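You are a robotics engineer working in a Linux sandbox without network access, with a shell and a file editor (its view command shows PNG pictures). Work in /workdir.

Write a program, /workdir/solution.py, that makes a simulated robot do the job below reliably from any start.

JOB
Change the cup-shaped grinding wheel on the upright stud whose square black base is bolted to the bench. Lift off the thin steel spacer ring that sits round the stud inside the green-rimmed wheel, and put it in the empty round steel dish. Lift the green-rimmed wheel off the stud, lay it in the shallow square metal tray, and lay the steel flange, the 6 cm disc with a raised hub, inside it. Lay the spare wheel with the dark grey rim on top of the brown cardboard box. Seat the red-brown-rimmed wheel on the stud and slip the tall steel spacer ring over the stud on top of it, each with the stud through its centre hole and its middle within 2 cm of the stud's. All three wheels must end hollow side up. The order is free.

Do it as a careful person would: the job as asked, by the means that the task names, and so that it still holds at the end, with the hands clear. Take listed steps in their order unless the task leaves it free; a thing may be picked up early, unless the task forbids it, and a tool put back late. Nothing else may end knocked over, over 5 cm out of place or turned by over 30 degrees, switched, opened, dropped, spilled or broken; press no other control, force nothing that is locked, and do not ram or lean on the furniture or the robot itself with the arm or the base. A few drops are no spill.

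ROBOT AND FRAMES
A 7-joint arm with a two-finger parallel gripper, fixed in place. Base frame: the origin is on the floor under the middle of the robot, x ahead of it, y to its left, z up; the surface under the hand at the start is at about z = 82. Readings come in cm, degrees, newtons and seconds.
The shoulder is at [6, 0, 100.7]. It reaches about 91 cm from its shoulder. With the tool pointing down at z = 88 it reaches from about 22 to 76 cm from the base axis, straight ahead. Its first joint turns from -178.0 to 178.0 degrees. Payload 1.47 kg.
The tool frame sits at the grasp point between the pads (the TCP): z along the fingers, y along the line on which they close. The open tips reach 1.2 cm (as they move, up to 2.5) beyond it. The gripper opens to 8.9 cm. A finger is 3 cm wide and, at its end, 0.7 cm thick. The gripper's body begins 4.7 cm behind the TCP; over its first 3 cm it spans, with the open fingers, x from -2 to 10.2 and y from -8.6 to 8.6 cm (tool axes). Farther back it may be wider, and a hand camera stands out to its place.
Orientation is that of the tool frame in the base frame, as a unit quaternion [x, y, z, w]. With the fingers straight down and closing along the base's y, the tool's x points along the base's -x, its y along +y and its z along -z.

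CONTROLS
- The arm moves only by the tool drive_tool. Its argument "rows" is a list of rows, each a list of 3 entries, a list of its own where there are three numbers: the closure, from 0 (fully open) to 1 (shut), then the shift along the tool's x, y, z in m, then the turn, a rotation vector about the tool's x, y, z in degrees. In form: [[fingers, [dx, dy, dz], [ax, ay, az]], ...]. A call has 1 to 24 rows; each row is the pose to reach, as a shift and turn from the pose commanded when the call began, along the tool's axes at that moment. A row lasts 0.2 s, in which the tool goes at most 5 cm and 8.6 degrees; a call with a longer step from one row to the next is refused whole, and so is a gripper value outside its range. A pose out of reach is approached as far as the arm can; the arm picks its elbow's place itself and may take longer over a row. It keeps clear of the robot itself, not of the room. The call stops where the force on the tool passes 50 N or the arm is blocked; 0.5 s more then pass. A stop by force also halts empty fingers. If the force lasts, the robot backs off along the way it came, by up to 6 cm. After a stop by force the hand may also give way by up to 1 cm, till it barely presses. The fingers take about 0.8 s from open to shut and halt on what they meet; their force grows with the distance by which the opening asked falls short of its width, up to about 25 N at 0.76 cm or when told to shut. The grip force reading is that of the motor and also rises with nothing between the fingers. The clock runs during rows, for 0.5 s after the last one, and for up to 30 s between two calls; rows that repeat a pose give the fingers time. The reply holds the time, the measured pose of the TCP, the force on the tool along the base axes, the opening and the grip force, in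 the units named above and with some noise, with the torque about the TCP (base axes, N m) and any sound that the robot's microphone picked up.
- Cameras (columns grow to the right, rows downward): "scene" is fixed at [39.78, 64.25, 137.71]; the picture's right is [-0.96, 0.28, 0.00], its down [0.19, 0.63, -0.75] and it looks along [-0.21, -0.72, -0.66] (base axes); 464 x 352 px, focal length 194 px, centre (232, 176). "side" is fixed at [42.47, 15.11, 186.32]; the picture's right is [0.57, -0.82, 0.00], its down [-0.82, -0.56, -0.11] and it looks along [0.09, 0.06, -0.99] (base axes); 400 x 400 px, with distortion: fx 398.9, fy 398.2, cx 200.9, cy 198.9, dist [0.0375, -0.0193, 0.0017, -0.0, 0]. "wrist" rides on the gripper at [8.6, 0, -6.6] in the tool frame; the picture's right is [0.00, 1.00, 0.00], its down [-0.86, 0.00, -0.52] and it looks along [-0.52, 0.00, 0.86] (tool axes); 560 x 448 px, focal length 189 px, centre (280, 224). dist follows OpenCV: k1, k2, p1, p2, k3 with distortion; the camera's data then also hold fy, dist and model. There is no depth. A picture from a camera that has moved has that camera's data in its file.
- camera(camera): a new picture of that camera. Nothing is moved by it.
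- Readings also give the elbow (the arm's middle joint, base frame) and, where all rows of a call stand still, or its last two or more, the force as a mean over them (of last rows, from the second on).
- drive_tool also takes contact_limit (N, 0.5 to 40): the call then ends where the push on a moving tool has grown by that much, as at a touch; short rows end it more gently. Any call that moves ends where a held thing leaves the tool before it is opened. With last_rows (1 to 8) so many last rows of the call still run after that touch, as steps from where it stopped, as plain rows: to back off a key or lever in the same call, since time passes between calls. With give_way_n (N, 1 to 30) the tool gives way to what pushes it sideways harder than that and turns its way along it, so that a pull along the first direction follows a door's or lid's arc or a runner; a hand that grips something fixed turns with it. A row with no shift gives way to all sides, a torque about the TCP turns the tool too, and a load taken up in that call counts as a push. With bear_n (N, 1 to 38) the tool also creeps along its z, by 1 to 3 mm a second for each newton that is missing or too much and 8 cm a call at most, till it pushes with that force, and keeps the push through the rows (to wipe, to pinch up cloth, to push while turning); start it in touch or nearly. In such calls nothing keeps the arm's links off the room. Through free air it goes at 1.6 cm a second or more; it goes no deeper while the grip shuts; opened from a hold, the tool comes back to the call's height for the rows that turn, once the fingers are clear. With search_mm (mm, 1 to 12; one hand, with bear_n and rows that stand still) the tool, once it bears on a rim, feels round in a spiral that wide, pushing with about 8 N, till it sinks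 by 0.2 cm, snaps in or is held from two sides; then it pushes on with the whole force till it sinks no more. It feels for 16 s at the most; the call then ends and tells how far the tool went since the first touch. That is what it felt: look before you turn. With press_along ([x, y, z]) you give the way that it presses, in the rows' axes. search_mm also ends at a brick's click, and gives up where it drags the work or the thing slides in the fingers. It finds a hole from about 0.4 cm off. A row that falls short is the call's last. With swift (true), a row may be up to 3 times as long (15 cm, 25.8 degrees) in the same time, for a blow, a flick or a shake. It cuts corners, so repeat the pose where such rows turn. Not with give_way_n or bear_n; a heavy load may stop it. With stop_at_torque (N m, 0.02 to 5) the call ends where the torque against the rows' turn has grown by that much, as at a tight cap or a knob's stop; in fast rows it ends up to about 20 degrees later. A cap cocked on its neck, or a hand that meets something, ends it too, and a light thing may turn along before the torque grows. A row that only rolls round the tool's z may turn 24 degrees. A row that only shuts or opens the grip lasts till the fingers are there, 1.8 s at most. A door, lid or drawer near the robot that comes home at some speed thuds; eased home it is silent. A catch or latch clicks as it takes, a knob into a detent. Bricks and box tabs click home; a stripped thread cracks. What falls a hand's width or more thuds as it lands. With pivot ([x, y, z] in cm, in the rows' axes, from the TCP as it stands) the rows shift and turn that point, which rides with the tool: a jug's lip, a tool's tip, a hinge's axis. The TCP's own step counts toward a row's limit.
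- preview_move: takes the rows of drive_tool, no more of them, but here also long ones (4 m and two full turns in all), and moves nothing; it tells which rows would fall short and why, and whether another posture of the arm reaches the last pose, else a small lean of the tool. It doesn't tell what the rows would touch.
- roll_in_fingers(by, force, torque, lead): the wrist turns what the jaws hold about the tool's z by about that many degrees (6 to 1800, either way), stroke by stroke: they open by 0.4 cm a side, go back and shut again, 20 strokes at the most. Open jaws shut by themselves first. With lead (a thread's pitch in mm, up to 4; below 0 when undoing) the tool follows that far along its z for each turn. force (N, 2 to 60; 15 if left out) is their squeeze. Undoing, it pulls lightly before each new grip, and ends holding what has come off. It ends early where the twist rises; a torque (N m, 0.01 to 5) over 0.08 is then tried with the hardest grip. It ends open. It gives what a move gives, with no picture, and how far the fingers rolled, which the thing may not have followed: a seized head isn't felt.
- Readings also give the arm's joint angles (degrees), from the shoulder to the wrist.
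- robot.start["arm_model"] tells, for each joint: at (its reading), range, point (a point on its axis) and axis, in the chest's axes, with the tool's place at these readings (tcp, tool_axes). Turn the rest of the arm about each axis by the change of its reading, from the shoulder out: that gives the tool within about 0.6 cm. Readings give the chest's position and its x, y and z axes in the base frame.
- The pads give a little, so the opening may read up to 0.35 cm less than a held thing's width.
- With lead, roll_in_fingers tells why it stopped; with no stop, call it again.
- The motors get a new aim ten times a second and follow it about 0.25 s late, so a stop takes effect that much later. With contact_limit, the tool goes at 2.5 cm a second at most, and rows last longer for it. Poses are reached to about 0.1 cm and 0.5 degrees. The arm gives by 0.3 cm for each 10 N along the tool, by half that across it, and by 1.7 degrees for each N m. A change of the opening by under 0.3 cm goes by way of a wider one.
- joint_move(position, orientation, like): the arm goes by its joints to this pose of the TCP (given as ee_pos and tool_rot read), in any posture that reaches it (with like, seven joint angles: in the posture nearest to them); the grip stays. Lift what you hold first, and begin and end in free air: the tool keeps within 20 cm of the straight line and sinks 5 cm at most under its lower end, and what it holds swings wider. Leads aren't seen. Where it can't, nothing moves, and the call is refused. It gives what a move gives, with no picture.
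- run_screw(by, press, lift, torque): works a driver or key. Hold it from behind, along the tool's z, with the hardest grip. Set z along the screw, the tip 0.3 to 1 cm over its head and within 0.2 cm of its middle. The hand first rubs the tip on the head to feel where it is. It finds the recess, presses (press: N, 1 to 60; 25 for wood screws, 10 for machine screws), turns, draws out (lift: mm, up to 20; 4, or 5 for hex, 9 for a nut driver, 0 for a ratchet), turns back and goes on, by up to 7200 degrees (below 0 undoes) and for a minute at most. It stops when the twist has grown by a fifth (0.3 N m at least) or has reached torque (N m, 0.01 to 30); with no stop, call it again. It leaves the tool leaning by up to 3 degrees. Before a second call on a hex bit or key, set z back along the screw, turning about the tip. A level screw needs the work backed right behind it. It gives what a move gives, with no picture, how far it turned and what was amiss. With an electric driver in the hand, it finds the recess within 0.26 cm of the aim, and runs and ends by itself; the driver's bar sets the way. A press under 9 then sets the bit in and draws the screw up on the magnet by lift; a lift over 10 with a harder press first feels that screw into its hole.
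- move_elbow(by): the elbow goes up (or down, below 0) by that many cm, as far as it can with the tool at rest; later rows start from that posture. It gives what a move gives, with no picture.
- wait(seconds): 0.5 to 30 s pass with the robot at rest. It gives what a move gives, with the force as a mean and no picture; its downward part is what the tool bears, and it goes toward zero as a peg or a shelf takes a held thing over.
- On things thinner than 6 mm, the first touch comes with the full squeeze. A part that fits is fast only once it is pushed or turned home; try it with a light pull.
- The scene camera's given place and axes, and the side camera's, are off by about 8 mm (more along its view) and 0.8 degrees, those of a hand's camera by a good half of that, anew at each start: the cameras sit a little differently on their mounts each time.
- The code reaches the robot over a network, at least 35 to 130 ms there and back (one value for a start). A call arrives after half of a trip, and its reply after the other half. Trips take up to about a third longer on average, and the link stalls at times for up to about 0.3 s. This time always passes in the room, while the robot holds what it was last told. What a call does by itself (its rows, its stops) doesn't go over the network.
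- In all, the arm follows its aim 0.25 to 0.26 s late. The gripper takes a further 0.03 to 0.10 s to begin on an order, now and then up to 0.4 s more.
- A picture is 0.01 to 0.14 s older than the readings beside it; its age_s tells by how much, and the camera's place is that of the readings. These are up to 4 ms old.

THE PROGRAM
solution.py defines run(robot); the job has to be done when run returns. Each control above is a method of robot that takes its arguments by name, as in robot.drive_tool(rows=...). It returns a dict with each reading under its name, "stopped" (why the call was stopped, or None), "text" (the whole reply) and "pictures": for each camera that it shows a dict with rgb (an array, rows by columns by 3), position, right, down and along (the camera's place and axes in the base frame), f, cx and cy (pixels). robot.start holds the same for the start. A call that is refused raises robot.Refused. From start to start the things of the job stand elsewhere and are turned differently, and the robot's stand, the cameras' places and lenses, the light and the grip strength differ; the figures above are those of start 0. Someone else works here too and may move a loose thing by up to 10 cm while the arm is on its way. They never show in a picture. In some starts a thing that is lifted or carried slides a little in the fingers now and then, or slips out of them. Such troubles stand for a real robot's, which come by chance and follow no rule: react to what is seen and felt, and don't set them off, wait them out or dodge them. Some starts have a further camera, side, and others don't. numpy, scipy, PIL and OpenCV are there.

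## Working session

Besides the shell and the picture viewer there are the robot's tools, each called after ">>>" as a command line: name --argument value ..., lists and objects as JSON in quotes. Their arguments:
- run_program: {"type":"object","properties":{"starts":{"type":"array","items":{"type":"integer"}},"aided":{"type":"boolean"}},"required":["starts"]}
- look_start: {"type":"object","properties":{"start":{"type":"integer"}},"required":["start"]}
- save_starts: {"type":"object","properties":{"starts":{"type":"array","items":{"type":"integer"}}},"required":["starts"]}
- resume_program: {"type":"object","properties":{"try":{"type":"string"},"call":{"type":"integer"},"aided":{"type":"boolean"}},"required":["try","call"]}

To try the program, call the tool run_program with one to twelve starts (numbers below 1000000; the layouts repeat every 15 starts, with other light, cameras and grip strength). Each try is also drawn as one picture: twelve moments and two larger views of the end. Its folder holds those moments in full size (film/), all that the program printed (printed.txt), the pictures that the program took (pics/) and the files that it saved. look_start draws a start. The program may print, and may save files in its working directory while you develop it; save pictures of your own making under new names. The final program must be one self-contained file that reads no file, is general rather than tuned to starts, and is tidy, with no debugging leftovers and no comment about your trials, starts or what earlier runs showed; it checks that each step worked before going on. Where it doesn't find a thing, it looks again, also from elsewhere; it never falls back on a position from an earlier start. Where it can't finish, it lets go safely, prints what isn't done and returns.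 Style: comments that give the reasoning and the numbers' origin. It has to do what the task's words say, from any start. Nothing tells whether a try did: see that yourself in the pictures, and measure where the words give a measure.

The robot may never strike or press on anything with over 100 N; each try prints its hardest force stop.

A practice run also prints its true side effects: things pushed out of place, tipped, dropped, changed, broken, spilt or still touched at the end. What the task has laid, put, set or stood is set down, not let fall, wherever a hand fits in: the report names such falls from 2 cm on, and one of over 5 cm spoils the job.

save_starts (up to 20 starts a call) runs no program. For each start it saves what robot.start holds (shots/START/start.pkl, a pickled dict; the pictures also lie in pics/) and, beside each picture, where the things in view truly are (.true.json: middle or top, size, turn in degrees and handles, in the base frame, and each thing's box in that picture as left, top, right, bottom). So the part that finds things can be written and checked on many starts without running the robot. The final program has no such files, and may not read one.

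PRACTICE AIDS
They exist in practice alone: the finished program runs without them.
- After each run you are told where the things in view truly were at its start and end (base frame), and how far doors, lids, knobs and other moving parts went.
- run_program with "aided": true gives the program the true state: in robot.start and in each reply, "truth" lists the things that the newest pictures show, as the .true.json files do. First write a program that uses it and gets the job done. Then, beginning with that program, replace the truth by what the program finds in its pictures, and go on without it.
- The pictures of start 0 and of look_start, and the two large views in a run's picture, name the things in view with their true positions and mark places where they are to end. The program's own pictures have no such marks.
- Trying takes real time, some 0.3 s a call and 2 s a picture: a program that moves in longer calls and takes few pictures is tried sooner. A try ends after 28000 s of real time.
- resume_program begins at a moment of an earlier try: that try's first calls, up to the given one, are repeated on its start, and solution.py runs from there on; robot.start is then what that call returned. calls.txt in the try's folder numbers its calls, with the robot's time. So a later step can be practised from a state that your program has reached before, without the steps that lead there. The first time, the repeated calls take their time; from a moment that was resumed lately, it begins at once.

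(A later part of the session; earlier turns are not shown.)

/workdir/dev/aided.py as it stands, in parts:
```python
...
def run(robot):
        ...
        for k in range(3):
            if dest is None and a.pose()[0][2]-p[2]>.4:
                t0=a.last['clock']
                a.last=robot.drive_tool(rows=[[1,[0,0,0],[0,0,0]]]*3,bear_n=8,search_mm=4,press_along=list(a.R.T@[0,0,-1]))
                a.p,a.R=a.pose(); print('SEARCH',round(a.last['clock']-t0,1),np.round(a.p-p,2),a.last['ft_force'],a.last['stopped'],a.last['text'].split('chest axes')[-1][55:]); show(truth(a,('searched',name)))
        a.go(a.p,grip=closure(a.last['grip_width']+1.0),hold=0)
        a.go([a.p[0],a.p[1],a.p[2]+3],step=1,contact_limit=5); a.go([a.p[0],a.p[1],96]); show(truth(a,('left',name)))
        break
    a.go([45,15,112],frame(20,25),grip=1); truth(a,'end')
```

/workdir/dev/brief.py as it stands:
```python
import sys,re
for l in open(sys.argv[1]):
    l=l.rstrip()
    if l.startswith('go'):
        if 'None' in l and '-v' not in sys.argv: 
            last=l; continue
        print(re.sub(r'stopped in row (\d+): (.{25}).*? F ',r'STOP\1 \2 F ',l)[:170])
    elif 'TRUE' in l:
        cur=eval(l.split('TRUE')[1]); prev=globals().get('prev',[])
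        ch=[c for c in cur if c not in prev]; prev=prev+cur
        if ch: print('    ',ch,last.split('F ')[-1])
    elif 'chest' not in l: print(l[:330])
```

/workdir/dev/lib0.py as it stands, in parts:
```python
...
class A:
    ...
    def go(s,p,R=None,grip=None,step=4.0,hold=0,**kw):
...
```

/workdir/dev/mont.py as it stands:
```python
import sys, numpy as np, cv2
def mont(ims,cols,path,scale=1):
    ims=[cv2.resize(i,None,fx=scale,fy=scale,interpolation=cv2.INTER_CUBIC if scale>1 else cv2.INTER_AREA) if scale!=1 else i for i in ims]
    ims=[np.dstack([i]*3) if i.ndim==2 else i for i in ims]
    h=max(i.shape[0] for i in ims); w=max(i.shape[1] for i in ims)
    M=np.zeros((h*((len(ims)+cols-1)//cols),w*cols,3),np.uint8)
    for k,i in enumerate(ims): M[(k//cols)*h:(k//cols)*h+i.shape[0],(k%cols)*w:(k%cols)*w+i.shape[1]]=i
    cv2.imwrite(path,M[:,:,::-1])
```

>>> run_program --starts '[1,3,5]' --aided true

```text
start 1: the program ran to its end; ended at 256 s after 228 calls; force stops 0; side effects: none; picture: runs/006_start1/film.png
truly, at the start (base frame, cm): spacer ring middle [71.0, 25.0, 87.3], turned -90.0 degrees; steel parts dish middle [33.5, -5.6, 84.1], turned -140.0 degrees; cup wheel middle [71.0, 25.0, 87.6], turned -90.0 degrees; weighing tray middle [31.5, 27.5, 82.9], turned 76.0 degrees; wheel flange middle [43.4, 10.2, 82.8], turned 76.0 degrees; cup wheel middle [26.8, 12.9, 83.6], turned -85.0 degrees; wheel box middle [40.8, 47.6, 84.2], turned 67.0 degrees; cup wheel middle [57.6, -8.5, 83.6], turned -172.0 degrees; mounting stud seat top [71.0, 25.0, 86.0], turned -90.0 degrees; spacer ring middle [65.4, 5.8, 83.0], turned -164.0 degrees; setting block middle [68.0, -24.9, 83.2], turned -86.0 degrees; knurled flange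 nut middle [73.0, -7.9, 84.4], turned -90.0 degrees
truly, at the end (base frame, cm): spacer ring middle [33.4, -5.6, 83.8], turned -122.0 degrees; steel parts dish middle [33.5, -5.6, 84.1], turned -140.0 degrees; cup wheel middle [31.5, 27.8, 84.0], turned -66.0 degrees; weighing tray middle [31.5, 27.5, 82.9], turned 76.0 degrees; wheel flange middle [31.5, 27.5, 84.1], turned 109.0 degrees; cup wheel middle [40.9, 47.7, 88.1], turned -65.0 degrees; wheel box middle [40.8, 47.6, 84.2], turned 67.0 degrees; cup wheel middle [71.0, 25.0, 87.6], turned -143.0 degrees; mounting stud seat top [71.0, 25.0, 86.0], turned -90.0 degrees; spacer ring middle [71.0, 25.0, 87.9], turned -145.0 degrees; sponge middle [53.5, 45.1, 83.6]; left bench drawer middle [37.3, 31.0, 70.9], slid to 0.0 (shut 0.0, open 36.0); knurled flange nut middle [73.0, -7.9, 84.4], turned -90.0 degrees
truly, parts that move: left bench drawer slides from 0 (shut) to 360 (open) mm: 0 at the start, 0 to 0 on the way, 0 at the end; near grinder main switch turns from 0 (shut) to 90 (open) degrees: 0 at the start, 0 to 0 on the way, 0 at the end; near grinder start button slides from 0 (shut) to 4 (open) mm: -0 at the start, -0 to -0 on the way, -0 at the end; near grinder emergency stop slides from 0 (shut) to 7 (open) mm: 0 at the start, 0 to 0 on the way, 0 at the end; near grinder lamp switch turns from 0 (shut) to 60 (open) degrees: 0 at the start, 0 to 0 on the way, 0 at the end
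28
[-0.11, -0.04, -0.03]
   TRUE [('spacer', [33.4, -5.6, 83.8], 0), ('cup wh', [31.5, 27.8, 84.0], 0), ('wheel ', [31.5, 27.5, 84.1], 0), ('cup wh', [26.9, 12.8, 93.7], 0), ('cup wh', [71.0, 25.0, 87.6], 0), ('spacer', [71.0, 25.0, 87.9], 0)]
go [44.3  44.84 96.  ] err [ 0.07  0.08 -0.02] [-0.26 -0.05 -0.15] None F [0.6, 0.8, -3.0] w 1.2 28.2 el 126.49
chest axes: [[1.0, 0.0, -0.0001], [0.0, 1.0, -0.0001], [0.0001, 0.0001, 1.0]]
   TRUE [('spacer', [33.4, -5.6, 83.8], 0), ('cup wh', [31.5, 27.8, 84.0], 0), ('wheel ', [31.5, 27.5, 84.1], 0), ('cup wh', [40.9, 47.7, 93.7], 1), ('cup wh', [71.0, 25.0, 87.6], 0), ('spacer', [71.0, 25.0, 87.9], 0)]
go [44.3  44.84 91.94] err [-0.05 -0.05  0.04] [-0.17  0.26 -0.04] None F [-0.5, -0.8, -2.6] w 1.2 27.7 el 126.3
go [44.35 44.9  91.89] err [-0.05 -0.11 -0.01] [-0.16  0.26 -0.14] None F [-1.4, -0.8, -1.8] w 1.2 27.1 el 126.19
go [44.34 44.95 91.95] err [-0.08 -0.07  0.1 ] [-0.16  0.26 -0.14] None F [0.2, 0.2, -2.5] w 1.2 27.6 el 126.19
go [44.38 44.92 91.83] err [-0.03 -0.14 -0.01] [-0.16  0.26 -0.14] None F [0.2, -1.1, -1.9] w 1.2 28.3 el 126.14
   fine 2 [ 0.05 -0.06 -0.12]
   TRUE [('spacer', [33.4, -5.6, 83.8], 0), ('cup wh', [31.5, 27.8, 84.0], 0), ('wheel ', [31.5, 27.5, 84.1], 0), ('cup wh', [40.9, 47.6, 89.5], 0), ('cup wh', [71.0, 25.0, 87.6], 0), ('spacer', [71.0, 25.0, 87.9], 0)]
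go [44.38 44.92 89.83] err [-0.06 -0.03  0.67] [-0.26  0.2  -0.15] stopped in row 8: the force on the tool changed by as much as was asked; the commanded pose now lies on the row's line, as far along as the tool got F [0.3, -0.2, -2.4] w 1.24 27.6 el 125.93
   stop height 0.06
   TRUE [('spacer', [33.4, -5.6, 83.8], 0), ('cup wh', [31.5, 27.8, 84.0], 0), ('wheel ', [31.5, 27.5, 84.1], 0), ('cup wh', [40.9, 47.7, 88.2], 0), ('cup wh', [71.0, 25.0, 87.6], 0), ('spacer', [71.0, 25.0, 87.9], 0)]
go [44.32 44.89 90.5 ] err [0.02 0.01 0.03] [0.1  0.05 0.01] None F [1.1, -0.1, 0.1] w 2.29 0.1 el 125.93
go [44.32 44.89 93.5 ] err [ 0.02 -0.03 -0.02] [0.1  0.05 0.01] None F [1.2, 0.3, 0.0] w 2.29 0.1 el 126.2
go [44.32 44.89 96.  ] err [-0.03 -0.1  -0.1 ] [0.1  0.05 0.01] None F [0.5, -0.4, 0.5] w 2.29 0.0 el 126.6
   TRUE [('spacer', [33.4, -5.6, 83.8], 0), ('cup wh', [31.5, 27.8, 84.0], 0), ('wheel ', [31.5, 27.5, 84.1], 0), ('cup wh', [40.9, 47.7, 88.1], 0), ('cup wh', [71.0, 25.0, 87.6], 0), ('spacer', [71.0, 25.0, 87.9], 0)]
go [ 45.  15. 112.] err [-0.09 -0.11 -0.07] [-0.04 -0.11  0.05] None F [0.7, -0.4, 0.2] w 0.0 23.0 el 128.47

start 3: the program ran to its end; ended at 244 s after 222 calls; force stops 0; side effects: none; picture: runs/006_start3/film.png
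truly, at the start (base frame, cm): spacer ring middle [75.0, 25.5, 87.3], turned -45.0 degrees; steel parts dish middle [77.4, -17.2, 84.1], turned -103.0 degrees; cup wheel middle [75.0, 25.5, 87.6], turned -45.0 degrees; weighing tray middle [53.6, 20.4, 82.9], turned 84.0 degrees; wheel flange middle [64.6, 10.7, 82.8], turned -166.0 degrees; cup wheel middle [52.6, -12.0, 83.6], turned -167.0 degrees; wheel box middle [32.2, 7.1, 84.2], turned 166.0 degrees; cup wheel middle [77.0, 5.7, 83.6], turned -120.0 degrees; mounting stud seat top [75.0, 25.5, 86.0], turned -45.0 degrees; spacer ring middle [65.2, 40.2, 83.0], turned -44.0 degrees; degreaser bottle middle [15.7, 33.8, 93.2], turned -45.0 degrees; felt dauber middle [22.6, 26.9, 86.2], turned -45.0 degrees; sponge middle [46.2, 34.9, 83.6]; measuring jug middle [45.1, 56.4, 89.2], turned 155.0 degrees
truly, at the end (base frame, cm): spacer ring middle [77.4, -17.3, 83.8], turned -79.0 degrees; steel parts dish middle [77.4, -17.2, 84.1], turned -103.0 degrees; cup wheel middle [53.5, 20.5, 84.0], turned -42.0 degrees; weighing tray middle [53.6, 20.4, 82.9], turned 84.0 degrees; wheel flange middle [53.6, 20.3, 84.1], turned -154.0 degrees; cup wheel middle [32.2, 7.0, 88.1], turned -136.0 degrees; wheel box middle [32.2, 7.1, 84.2], turned 166.0 degrees; cup wheel middle [74.9, 25.4, 87.6], turned -102.0 degrees; mounting stud seat top [75.0, 25.5, 86.0], turned -45.0 degrees; spacer ring middle [74.9, 25.4, 87.9], turned -56.0 degrees; sponge middle [46.2, 34.9, 83.6]; felt dauber middle [22.6, 26.9, 86.2], turned -45.0 degrees; degreaser bottle trigger middle [13.5, 36.0, 100.0], turned to -0.0 degrees (shut 0.0, open 20.0); degreaser bottle middle [15.7, 33.8, 93.2], turned -45.0 degrees; left bench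 drawer middle [46.9, 5.8, 70.9], slid to 0.0 (shut 0.0, open 36.0); oil pad tin middle [56.4, 45.1, 83.5], turned -45.0 degrees
truly, parts that move: left bench drawer slides from 0 (shut) to 360 (open) mm: 0 at the start, 0 to 0 on the way, 0 at the end; near grinder main switch turns from 0 (shut) to 90 (open) degrees: 0 at the start, 0 to 0 on the way, 0 at the end; degreaser bottle trigger turns from 0 (shut) to 20 (open) degrees: -0 at the start, -0 to -0 on the way, -0 at the end
8.0 el 130.2
[-0.11, 0.04, -0.01]
   TRUE [('spacer', [77.4, -17.3, 83.8], 0), ('cup wh', [53.5, 20.5, 84.0], 0), ('wheel ', [53.6, 20.3, 84.1], 0), ('cup wh', [52.6, -11.9, 93.8], 0), ('cup wh', [74.9, 25.4, 87.6], 0), ('spacer', [74.9, 25.4, 87.9], 0)]
go [33.21  2.76 96.  ] err [-0.08  0.01  0.13] [0.3  0.26 0.04] None F [0.1, 0.0, -2.8] w 1.24 28.1 el 124.71
chest axes: [[1.0, 0.0, 0.0], [0.0, 1.0, 0.0], [0.0, 0.0, 1.0]]
   TRUE [('spacer', [77.4, -17.3, 83.8], 0), ('cup wh', [53.5, 20.5, 84.0], 0), ('wheel ', [53.6, 20.3, 84.1], 0), ('cup wh', [32.1, 7.0, 93.8], 1), ('cup wh', [74.9, 25.4, 87.6], 0), ('spacer', [74.9, 25.4, 87.9], 0)]
go [33.21  2.76 91.94] err [ 0.04 -0.    0.16] [ 0.2   0.24 -0.19] None F [-0.6, -0.5, -3.6] w 1.24 28.0 el 125.54
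go [33.17  2.77 91.77] err [-0.05  0.    0.15] [ 0.19  0.24 -0.08] None F [-0.1, -0.5, -2.9] w 1.24 28.2 el 125.45
go [33.26  2.76 91.79] err [0.   0.09 0.2 ] [ 0.19  0.24 -0.08] None F [0.0, 0.3, -2.5] w 1.24 28.0 el 125.65
go [33.21  2.67 91.73] err [-0.05  0.03  0.13] [ 0.2   0.24 -0.19] None F [-0.6, -0.4, -2.8] w 1.24 27.9 el 125.51
   fine 2 [-0.05 -0.06 -0.08]
   TRUE [('spacer', [77.4, -17.3, 83.8], 0), ('cup wh', [53.5, 20.5, 84.0], 0), ('wheel ', [53.6, 20.3, 84.1], 0), ('cup wh', [32.2, 7.0, 89.5], 1), ('cup wh', [74.9, 25.4, 87.6], 0), ('spacer', [74.9, 25.4, 87.9], 0)]
go [33.21  2.67 89.73] err [-0.06  0.03  0.78] [ 0.19  0.24 -0.08] stopped in row 7: the force on the tool changed by as much as was asked; the commanded pose now lies on the row's line, as far along as the tool got F [-0.5, 0.4, -1.7] w 1.24 28.4 el 125.51
   stop height 0.07
   TRUE [('spacer', [77.4, -17.3, 83.8], 0), ('cup wh', [53.5, 20.5, 84.0], 0), ('wheel ', [53.6, 20.3, 84.1], 0), ('cup wh', [32.1, 7.0, 88.2], 0), ('cup wh', [74.9, 25.4, 87.6], 0), ('spacer', [74.9, 25.4, 87.9], 0)]
go [33.15  2.7  90.51] err [0.02 0.   0.02] [0. 0. 0.] None F [-0.4, -0.3, 1.4] w 2.29 0.1 el 125.51
go [33.15  2.7  93.51] err [ 0.02 -0.01  0.05] [ 0.02 -0.11  0.  ] None F [1.4, 0.0, -0.4] w 2.29 0.1 el 124.98
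go [33.15  2.7  96.  ] err [-0.06 -0.05  0.02] [ 0.02 -0.11  0.  ] None F [0.0, 0.5, 0.2] w 2.29 0.1 el 124.57
   TRUE [('spacer', [77.4, -17.3, 83.8], 0), ('cup wh', [53.5, 20.5, 84.0], 0), ('wheel ', [53.6, 20.3, 84.1], 0), ('cup wh', [32.2, 7.0, 88.1], 0), ('cup wh', [74.9, 25.4, 87.6], 0), ('spacer', [74.9, 25.4, 87.9], 0)]
go [ 45.  15. 112.] err [-0.02 -0.05  0.02] [-0.16 -0.24  0.14] None F [0.2, -0.7, 1.0] w 0.0 22.8 el 128.3

start 5: the program ran to its end; ended at 255 s after 225 calls; force stops 0; side effects: none; picture: runs/006_start5/film.png
truly, at the start (base frame, cm): spacer ring middle [71.0, 25.0, 87.3], turned -90.0 degrees; steel parts dish middle [40.9, 3.8, 84.1], turned 109.0 degrees; cup wheel middle [71.0, 25.0, 87.6], turned -90.0 degrees; weighing tray middle [74.1, 41.9, 82.9], turned 129.0 degrees; wheel flange middle [43.7, 25.3, 82.8], turned -86.0 degrees; cup wheel middle [29.3, 31.1, 83.6], turned -113.0 degrees; wheel box middle [25.7, 48.7, 84.2], turned -161.0 degrees; cup wheel middle [62.9, 4.5, 83.6], turned 5.0 degrees; mounting stud seat top [71.0, 25.0, 86.0], turned -90.0 degrees; spacer ring middle [43.7, 34.3, 83.0], turned -76.0 degrees
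truly, at the end (base frame, cm): spacer ring middle [41.0, 3.8, 83.8], turned -103.0 degrees; steel parts dish middle [40.9, 3.8, 84.1], turned 109.0 degrees; cup wheel middle [74.1, 42.1, 84.0], turned -81.0 degrees; weighing tray middle [74.1, 41.9, 82.9], turned 129.0 degrees; wheel flange middle [74.1, 41.9, 84.1], turned -88.0 degrees; cup wheel middle [25.6, 48.7, 88.1], turned -98.0 degrees; wheel box middle [25.7, 48.7, 84.2], turned -161.0 degrees; cup wheel middle [71.0, 25.0, 87.6], turned 20.0 degrees; mounting stud seat top [71.0, 25.0, 86.0], turned -90.0 degrees; spacer ring middle [71.0, 24.9, 87.9], turned -97.0 degrees; knurled flange nut middle [73.0, 3.8, 84.4], turned -90.0 degrees
truly, parts that move: left bench drawer slides from 0 (shut) to 360 (open) mm: 0 at the start, 0 to 0 on the way, 0 at the end; near grinder main switch turns from 0 (shut) to 90 (open) degrees: 0 at the start, 0 to 0 on the way, 0 at the end; near grinder start button slides from 0 (shut) to 4 (open) mm: -0 at the start, -0 to -0 on the way, -0 at the end; near grinder stop button slides from 0 (shut) to 4 (open) mm: -0 at the start, -0 to -0 on the way, -0 at the end; near grinder emergency stop slides from 0 (shut) to 7 (open) mm: 0 at the start, 0 to 0 on the way, 0 at the end
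5] w 1.06 28.2 el 129.65
[0.06, 0.09, 0.0]
   TRUE [('spacer', [41.0, 3.8, 83.8], 0), ('cup wh', [74.1, 42.1, 84.0], 0), ('wheel ', [74.1, 41.9, 84.1], 0), ('cup wh', [29.1, 31.3, 93.7], 0), ('cup wh', [71.0, 25.0, 87.6], 0), ('spacer', [71.0, 24.9, 87.9], 0)]
go [21.51 50.22 96.  ] err [0.04 0.03 0.23] [-0.3  -0.3  -0.29] None F [0.1, 0.1, -2.8] w 1.06 28.4 el 129.17
chest axes: [[1.0, 0.0, 0.0], [0.0, 1.0, 0.0], [0.0, 0.0, 1.0]]
   TRUE [('spacer', [41.0, 3.8, 83.8], 0), ('cup wh', [74.1, 42.1, 84.0], 0), ('wheel ', [74.1, 41.9, 84.1], 0), ('cup wh', [25.6, 48.8, 93.9], 0), ('cup wh', [71.0, 25.0, 87.6], 0), ('spacer', [71.0, 24.9, 87.9], 0)]
go [21.51 50.22 91.94] err [0.04 0.05 0.18] [-0.3  -0.3  -0.29] None F [-0.3, 0.9, -2.1] w 1.06 28.4 el 128.78
go [21.48 50.17 91.75] err [0.   0.01 0.15] [-0.27 -0.14 -0.29] None F [-0.3, 0.1, -2.0] w 1.06 27.9 el 128.78
go [21.51 50.21 91.79] err [-0.03 -0.02  0.12] [-0.27 -0.14 -0.29] None F [-0.5, -0.4, -2.8] w 1.06 27.6 el 128.78
go [21.55 50.24 91.81] err [ 0.03 -0.03  0.11] [-0.27 -0.14 -0.29] None F [0.0, 0.4, -3.1] w 1.06 28.0 el 128.78
   fine 2 [ 0.07 -0.01 -0.02]
   TRUE [('spacer', [41.0, 3.8, 83.8], 0), ('cup wh', [74.1, 42.1, 84.0], 0), ('wheel ', [74.1, 41.9, 84.1], 0), ('cup wh', [25.6, 48.7, 89.5], 0), ('cup wh', [71.0, 25.0, 87.6], 0), ('spacer', [71.0, 24.9, 87.9], 0)]
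go [21.55 50.24 89.81] err [-0.05 -0.04  0.74] [-0.21 -0.24 -0.29] stopped in row 8: the force on the tool changed by as much as was asked; the commanded pose now lies on the row's line, as far along as the tool got F [-0.3, -0.8, -1.7] w 1.06 27.9 el 128.21
   stop height 0.11
   TRUE [('spacer', [41.0, 3.8, 83.8], 0), ('cup wh', [74.1, 42.1, 84.0], 0), ('wheel ', [74.1, 41.9, 84.1], 0), ('cup wh', [25.6, 48.7, 88.2], 0), ('cup wh', [71.0, 25.0, 87.6], 0), ('spacer', [71.0, 24.9, 87.9], 0)]
go [21.5  50.2  90.55] err [0.01 0.   0.02] [-0.03  0.    0.51] None F [0.9, 0.4, 0.1] w 2.06 0.1 el 128.21
go [21.5  50.2  93.55] err [ 0.09  0.04 -0.03] [-0.03  0.    0.51] None F [-0.4, 0.2, 1.5] w 2.06 0.0 el 128.87
go [21.5 50.2 96. ] err [0.06 0.11 0.04] [-0.03  0.    0.51] None F [-0.2, -0.4, 0.3] w 2.06 0.0 el 129.14
   TRUE [('spacer', [41.0, 3.8, 83.8], 0), ('cup wh', [74.1, 42.1, 84.0], 0), ('wheel ', [74.1, 41.9, 84.1], 0), ('cup wh', [25.6, 48.7, 88.1], 0), ('cup wh', [71.0, 25.0, 87.6], 0), ('spacer', [71.0, 24.9, 87.9], 0)]
go [ 45.  15. 112.] err [0.33 0.18 0.29] [-0.03  0.03  0.4 ] None F [1.2, -0.4, 0.4] w 0.04 20.5 el 128.54
```

```bash
cd /workdir; grep -hE "=====|SEARCH|stop height|MOVED|LOST" runs/006_start*/printed.txt | cut -c1-330; grep -h -A1 SEARCH runs/006_start*/printed.txt | grep -v -E "SEARCH|--" | cut -c1-300 | head -5; for s in 1 3 5; do python3 dev/brief.py runs/006_start$s/printed.txt | grep -E "^ +\[\(" | grep -vE ", [012]\)\] " | cut -c1-150; done
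```

```text
===== thin 0
   stop height 0.05
===== green 0
   stop height 0.62
===== flange 0
LOST
===== flange 1
   stop height 0.06
===== red 0
   stop height 2.77
SEARCH 6.6 [-0.09 -0.11 -0.07] [0.2, 0.6, -1.7] stopped in row 3: it sank and bears again, or is held from two sides; the commanded pose is now the measured one topped in row 3: it sank and bears again, or is held from two sides; the commanded pose is now the measured one
===== tall 0
   stop height 1.77
SEARCH 5.8 [-0.06  0.   -0.05] [1.0, -0.1, 0.0] stopped in row 3: it sank and bears again, or is held from two sides; the commanded pose is now the measured one topped in row 3: it sank and bears again, or is held from two sides; the commanded pose is now the measured one
===== grey 0
   stop height 0.06
===== thin 0
   stop height 0.0
===== green 0
   stop height 0.08
===== flange 0
   stop height 0.17
===== red 0
   stop height 2.78
SEARCH 4.3 [0.13 0.01 0.73] [0.7, -0.1, -0.3] stopped in row 3: it sank and bears again, or is held from two sides; the commanded pose is now the measured one topped in row 3: it sank and bears again, or is held from two sides; the commanded pose is now the measured one
SEARCH 6.7 [ 0.24 -0.07 -0.18] [-0.6, 1.0, -0.8] stopped in row 3: it sank and bears again, or is held from two sides; the commanded pose is now the measured one 1.0]]
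===== tall 0
   stop height 1.82
SEARCH 6.1 [-0.1  -0.07 -0.07] [-0.6, -0.2, 0.3] stopped in row 3: it sank and bears again, or is held from two sides; the commanded pose is now the measured one topped in row 3: it sank and bears again, or is held from two sides; the commanded pose is now the measured one
===== grey 0
   stop height 0.07
===== thin 0
   stop height 0.11
===== green 0
   stop height 0.34
===== flange 0
   stop height 0.15
===== red 0
   stop height 2.9
SEARCH 4.7 [-0.   -0.03  0.88] [0.8, -0.6, -0.7] stopped in row 3: it sank and bears again, or is held from two sides; the commanded pose is now the measured one topped in row 3: it sank and bears again, or is held from two sides; the commanded pose is now the measured one
SEARCH 7.6 [-0.    0.08 -0.07] [1.2, -0.3, -0.4] stopped in row 3: it sank and bears again, or is held from two sides; the commanded pose is now the measured one 1.0]]
===== tall 0
   stop height 1.94
SEARCH 5.5 [ 0.05 -0.06  0.  ] [-1.1, -0.4, 0.4] stopped in row 3: it sank and bears again, or is held from two sides; the commanded pose is now the measured one topped in row 3: it sank and bears again, or is held from two sides; the commanded pose is now the measured one
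===== grey 0
   stop height 0.11
   TRUE [('spacer', [33.4, -5.6, 83.8], 0), ('cup wh', [31.5, 27.8, 84.0], 0), ('wheel ', [31.5, 27.5, 84.1], 0), ('cup wh', [26.8, 12.9, 83.6], 0), ('cup wh', [71.0, 24.9, 87.8], 4), ('spacer', [65.4, 5.8, 83.0], 0)]
   TRUE [('spacer', [33.4, -5.6, 83.8], 0), ('cup wh', [31.5, 27.8, 84.0], 0), ('wheel ', [31.5, 27.5, 84.1], 0), ('cup wh', [26.8, 12.9, 83.6], 0), ('cup wh', [71.0, 25.0, 87.6], 0), ('spacer', [71.0, 25.0, 87.9], 0)]
   TRUE [('spacer', [77.4, -17.3, 83.8], 0), ('cup wh', [53.5, 20.5, 84.0], 0), ('wheel ', [53.6, 20.3, 84.1], 0), ('cup wh', [52.6, -12.0, 83.6], 0), ('cup wh', [75.0, 25.4, 88.5], 2), ('spacer', [65.2, 40.2, 83.0], 0)]
stopped in row 3: it sank and bears again, or is held from two sides; the commanded pose is now the measured one
   TRUE [('spacer', [77.4, -17.3, 83.8], 0), ('cup wh', [53.5, 20.5, 84.0], 0), ('wheel ', [53.6, 20.3, 84.1], 0), ('cup wh', [52.6, -12.0, 83.6], 0), ('cup wh', [74.9, 25.4, 87.6], 0), ('spacer', [74.9, 25.4, 87.9], 0)]
     [('cup wh', [71.2, 25.0, 93.7], 5)] [0.2, 0.7, -1.8] w 1.12 27.8 el 117.88
     [('cup wh', [31.5, 27.6, 93.4], 5)] [-0.5, 0.7, -3.0] w 1.12 27.7 el 129.59
     [('cup wh', [31.5, 27.9, 87.1], 5)] [0.1, -0.4, -3.0] w 1.12 28.0 el 130.19
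     [('cup wh', [31.5, 27.8, 84.4], 4)] [0.1, -0.4, -3.0] w 1.12 28.0 el 130.19
     [('cup wh', [71.0, 24.9, 87.8], 4)] [-0.6, 0.4, -2.3] w 1.12 27.4 el 117.62
     [('cup wh', [75.0, 25.4, 87.8], 3)] [-0.7, 0.2, -3.1] w 1.21 28.3 el 116.76
     [('cup wh', [71.0, 24.9, 93.3], 3)] [0.0, 0.4, -3.0] w 1.29 28.1 el 124.99
     [('cup wh', [74.4, 41.9, 93.3], 3)] [0.9, 1.5, -2.9] w 1.29 27.8 el 115.2
     [('cup wh', [74.1, 42.2, 87.2], 3)] [-0.2, 0.1, -2.9] w 1.29 27.7 el 114.28
```

```bash
cd /workdir; awk '/===== flange 0/,/===== flange 1/' runs/006_start1/printed.txt | python3 -c "
import sys,re
for l in sys.stdin:
    if 'TRUE' in l: print('   ',[c for c in eval(l.split('TRUE')[1]) if c[0]=='wheel '])
    else: print(l.rstrip()[:260])"; python3 -c "
import sys; sys.path.insert(0,'dev')
from mont import *
import pickle
L=pickle.load(open('runs/006_start1/log.pkl','rb'))
S=[l for l in L if l['tag'][1]=='flange' or l['tag'][0]=='stud']
print([l['tag'] for l in S])
mont([l['pic']['rgb'][100:380,140:420] for l in S],5,'v/a.png',1.2)
"
```

```text
===== flange 0
go [34.45 24.6  96.  ] err [-0.06 -0.01 -0.05] [-0.01  0.    0.1 ] None F [0.1, 0.8, 0.7] w 2.09 0.0 el 129.96
go [43.83 10.32 96.  ] err [-0.04 -0.01 -0.05] [ 0.04 -0.24 -0.29] None F [0.3, -1.1, 0.8] w 5.21 0.1 el 130.11
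go [43.83 10.32 87.54] err [-0.06 -0.04 -0.1 ] [ 0.15 -0.23 -0.17] None F [0.3, 0.1, 0.5] w 5.21 0.0 el 130.51
go [43.89 10.35 87.64] err [-0.08 -0.02 -0.08] [ 0.15 -0.23 -0.17] None F [0.1, 0.0, 0.3] w 5.21 0.1 el 130.34
   fine 1 [-0.02  0.01  0.02]
    [('wheel ', [43.4, 10.2, 82.8], 0)]
go [43.89 10.35 85.44] err [-0.01 -0.04 -0.05] [ 0.15 -0.23 -0.17] None F [-0.8, -0.3, 0.0] w 5.21 0.1 el 130.43
go [43.84 10.36 85.39] err [ 0.04 -0.05  0.03] [ 0.16 -0.34 -0.17] None F [-0.4, 0.5, -0.7] w 5.21 0.0 el 130.43
go [43.78 10.37 85.31] err [-0.04 -0.05  0.02] [ 0.15 -0.23 -0.17] None F [-0.8, 0.1, -0.4] w 5.21 0.1 el 130.55
go [43.87 10.36 85.32] err [-0.02  0.04  0.02] [ 0.15 -0.23 -0.17] None F [0.0, -0.3, -0.1] w 5.21 0.0 el 130.14
   fine 2 [ 0.02  0.08 -0.  ]
go [43.87 10.36 85.32] err [-0.01  0.03  0.02] [ 0.28 -0.33 -0.16] None F [0.6, -0.3, 0.4] w 3.77 27.6 el 130.14
[-0.03, -0.01, 0.01]
    [('wheel ', [43.4, 10.3, 82.8], 0)]
go [43.87 10.36 88.84] err [-0.03 -0.09  0.02] [ 0.28 -0.33 -0.16] stopped in row 4: the held thing left the tool; the commanded pose is now the measured one F [0.0, 0.8, -0.5] w 0.0 22.7 el 130.64
go [43.84 10.27 96.  ] err [-0.02  0.01 -0.01] [0. 0. 0.] None F [-0.2, 0.0, -0.2] w 0.0 23.1 el 129.99
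[0.01, 0.0, 0.01]
    [('wheel ', [43.5, 10.1, 82.8], 0)]
LOST
go [ 43.84  10.27 102.  ] err [-0.06  0.01  0.15] [ 0.13 -0.1   0.01] None F [0.5, -0.5, 0.5] w 7.9 0.0 el 129.82
    [('wheel ', [43.5, 10.1, 82.8], 0)]
===== flange 1
[('hover', 'flange'), ('low', 'flange'), ('gripped', 'flange'), ('lifted', 'flange'), ('lost', 'flange'), ('hover', 'flange'), ('low', 'flange'), ('gripped', 'flange'), ('lifted', 'flange'), ('carried', 'flange'), ('above', 'flange'), ('down', 'flange'), ('left', 'flange'), ('stud', 'red'), ('stud', 'red')]
```

View /workdir/v/a.png

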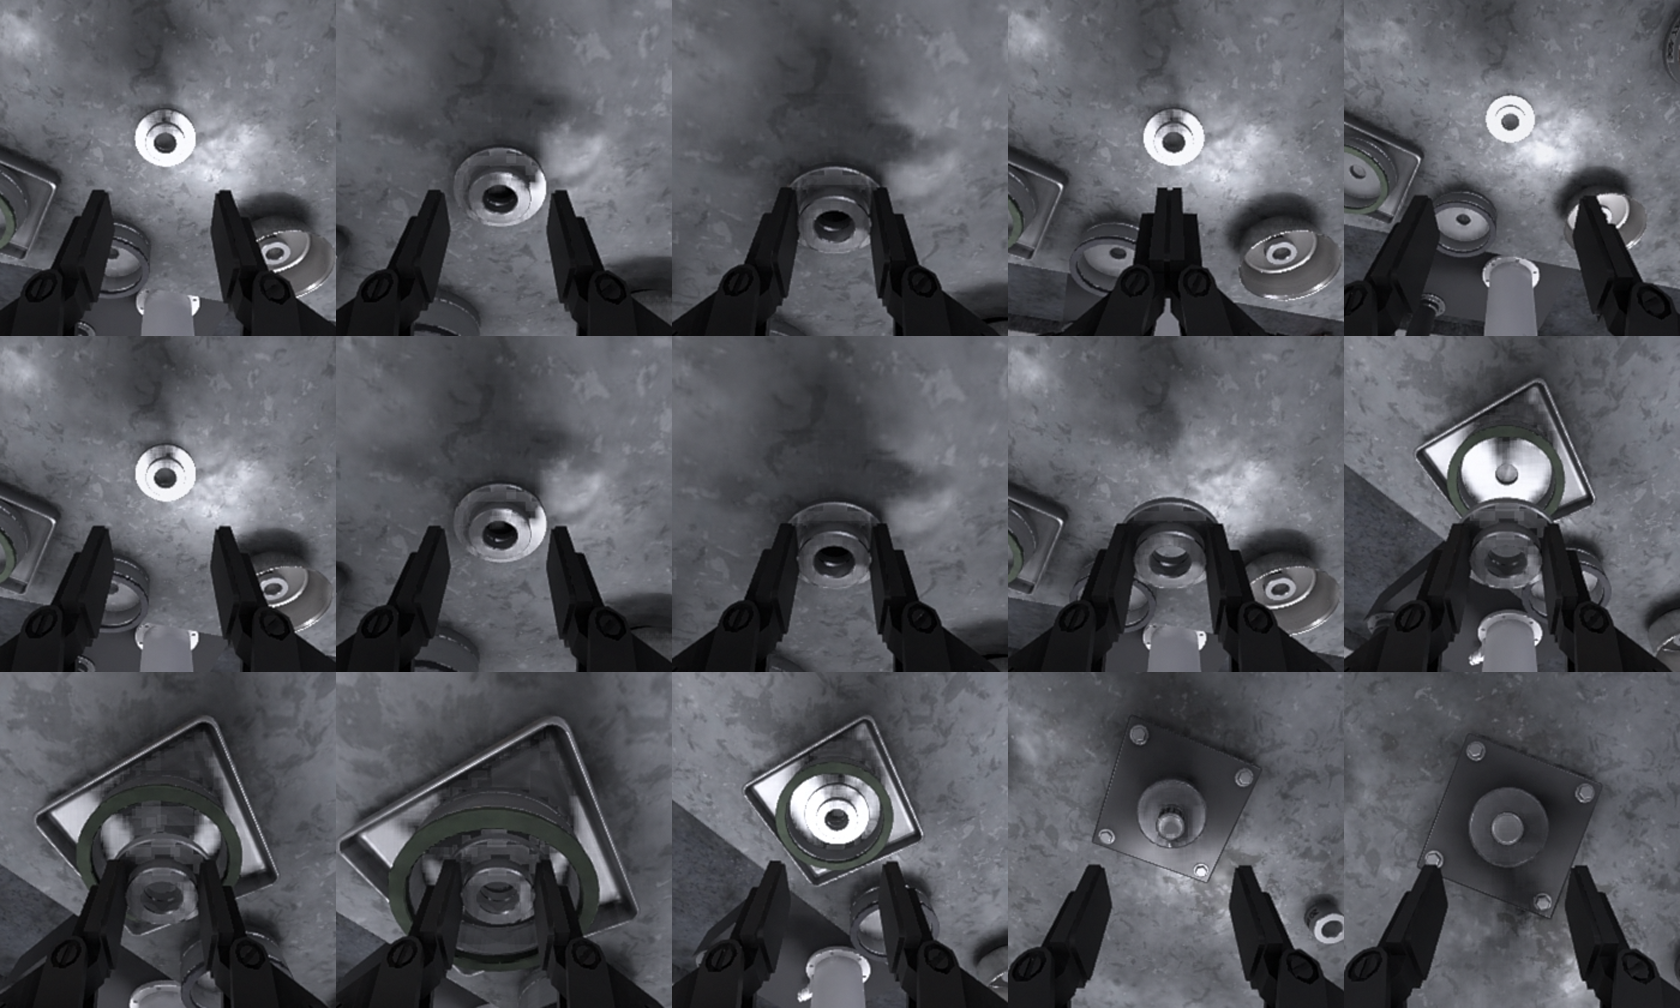

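```bash
cd /workdir; cat > dev/quiet.py <<'E'
_log=open('log.txt','w',buffering=1)
import builtins
def print(*a,**k): builtins.print(*a,file=_log,**k)
E
python3 - <<'E'
s=open('dev/aided.py').read()
s=s.replace("""    a.go([45,15,112]""","""    a.go([a.p[0],a.p[1],105])
    a.go([45,15,112]""")
open('dev/aided.py','w').write(s)
E
cat dev/lib0.py dev/quiet.py dev/aided.py > solution.py
python3 -c "
import sys; sys.path.insert(0,'dev')
from mont import *
import pickle
L=pickle.load(open('runs/006_start3/log.pkl','rb'))
mont([l['pic']['rgb'] for l in L[:6]],3,'v/a.png',1)
"
```

```text
(no output)
```

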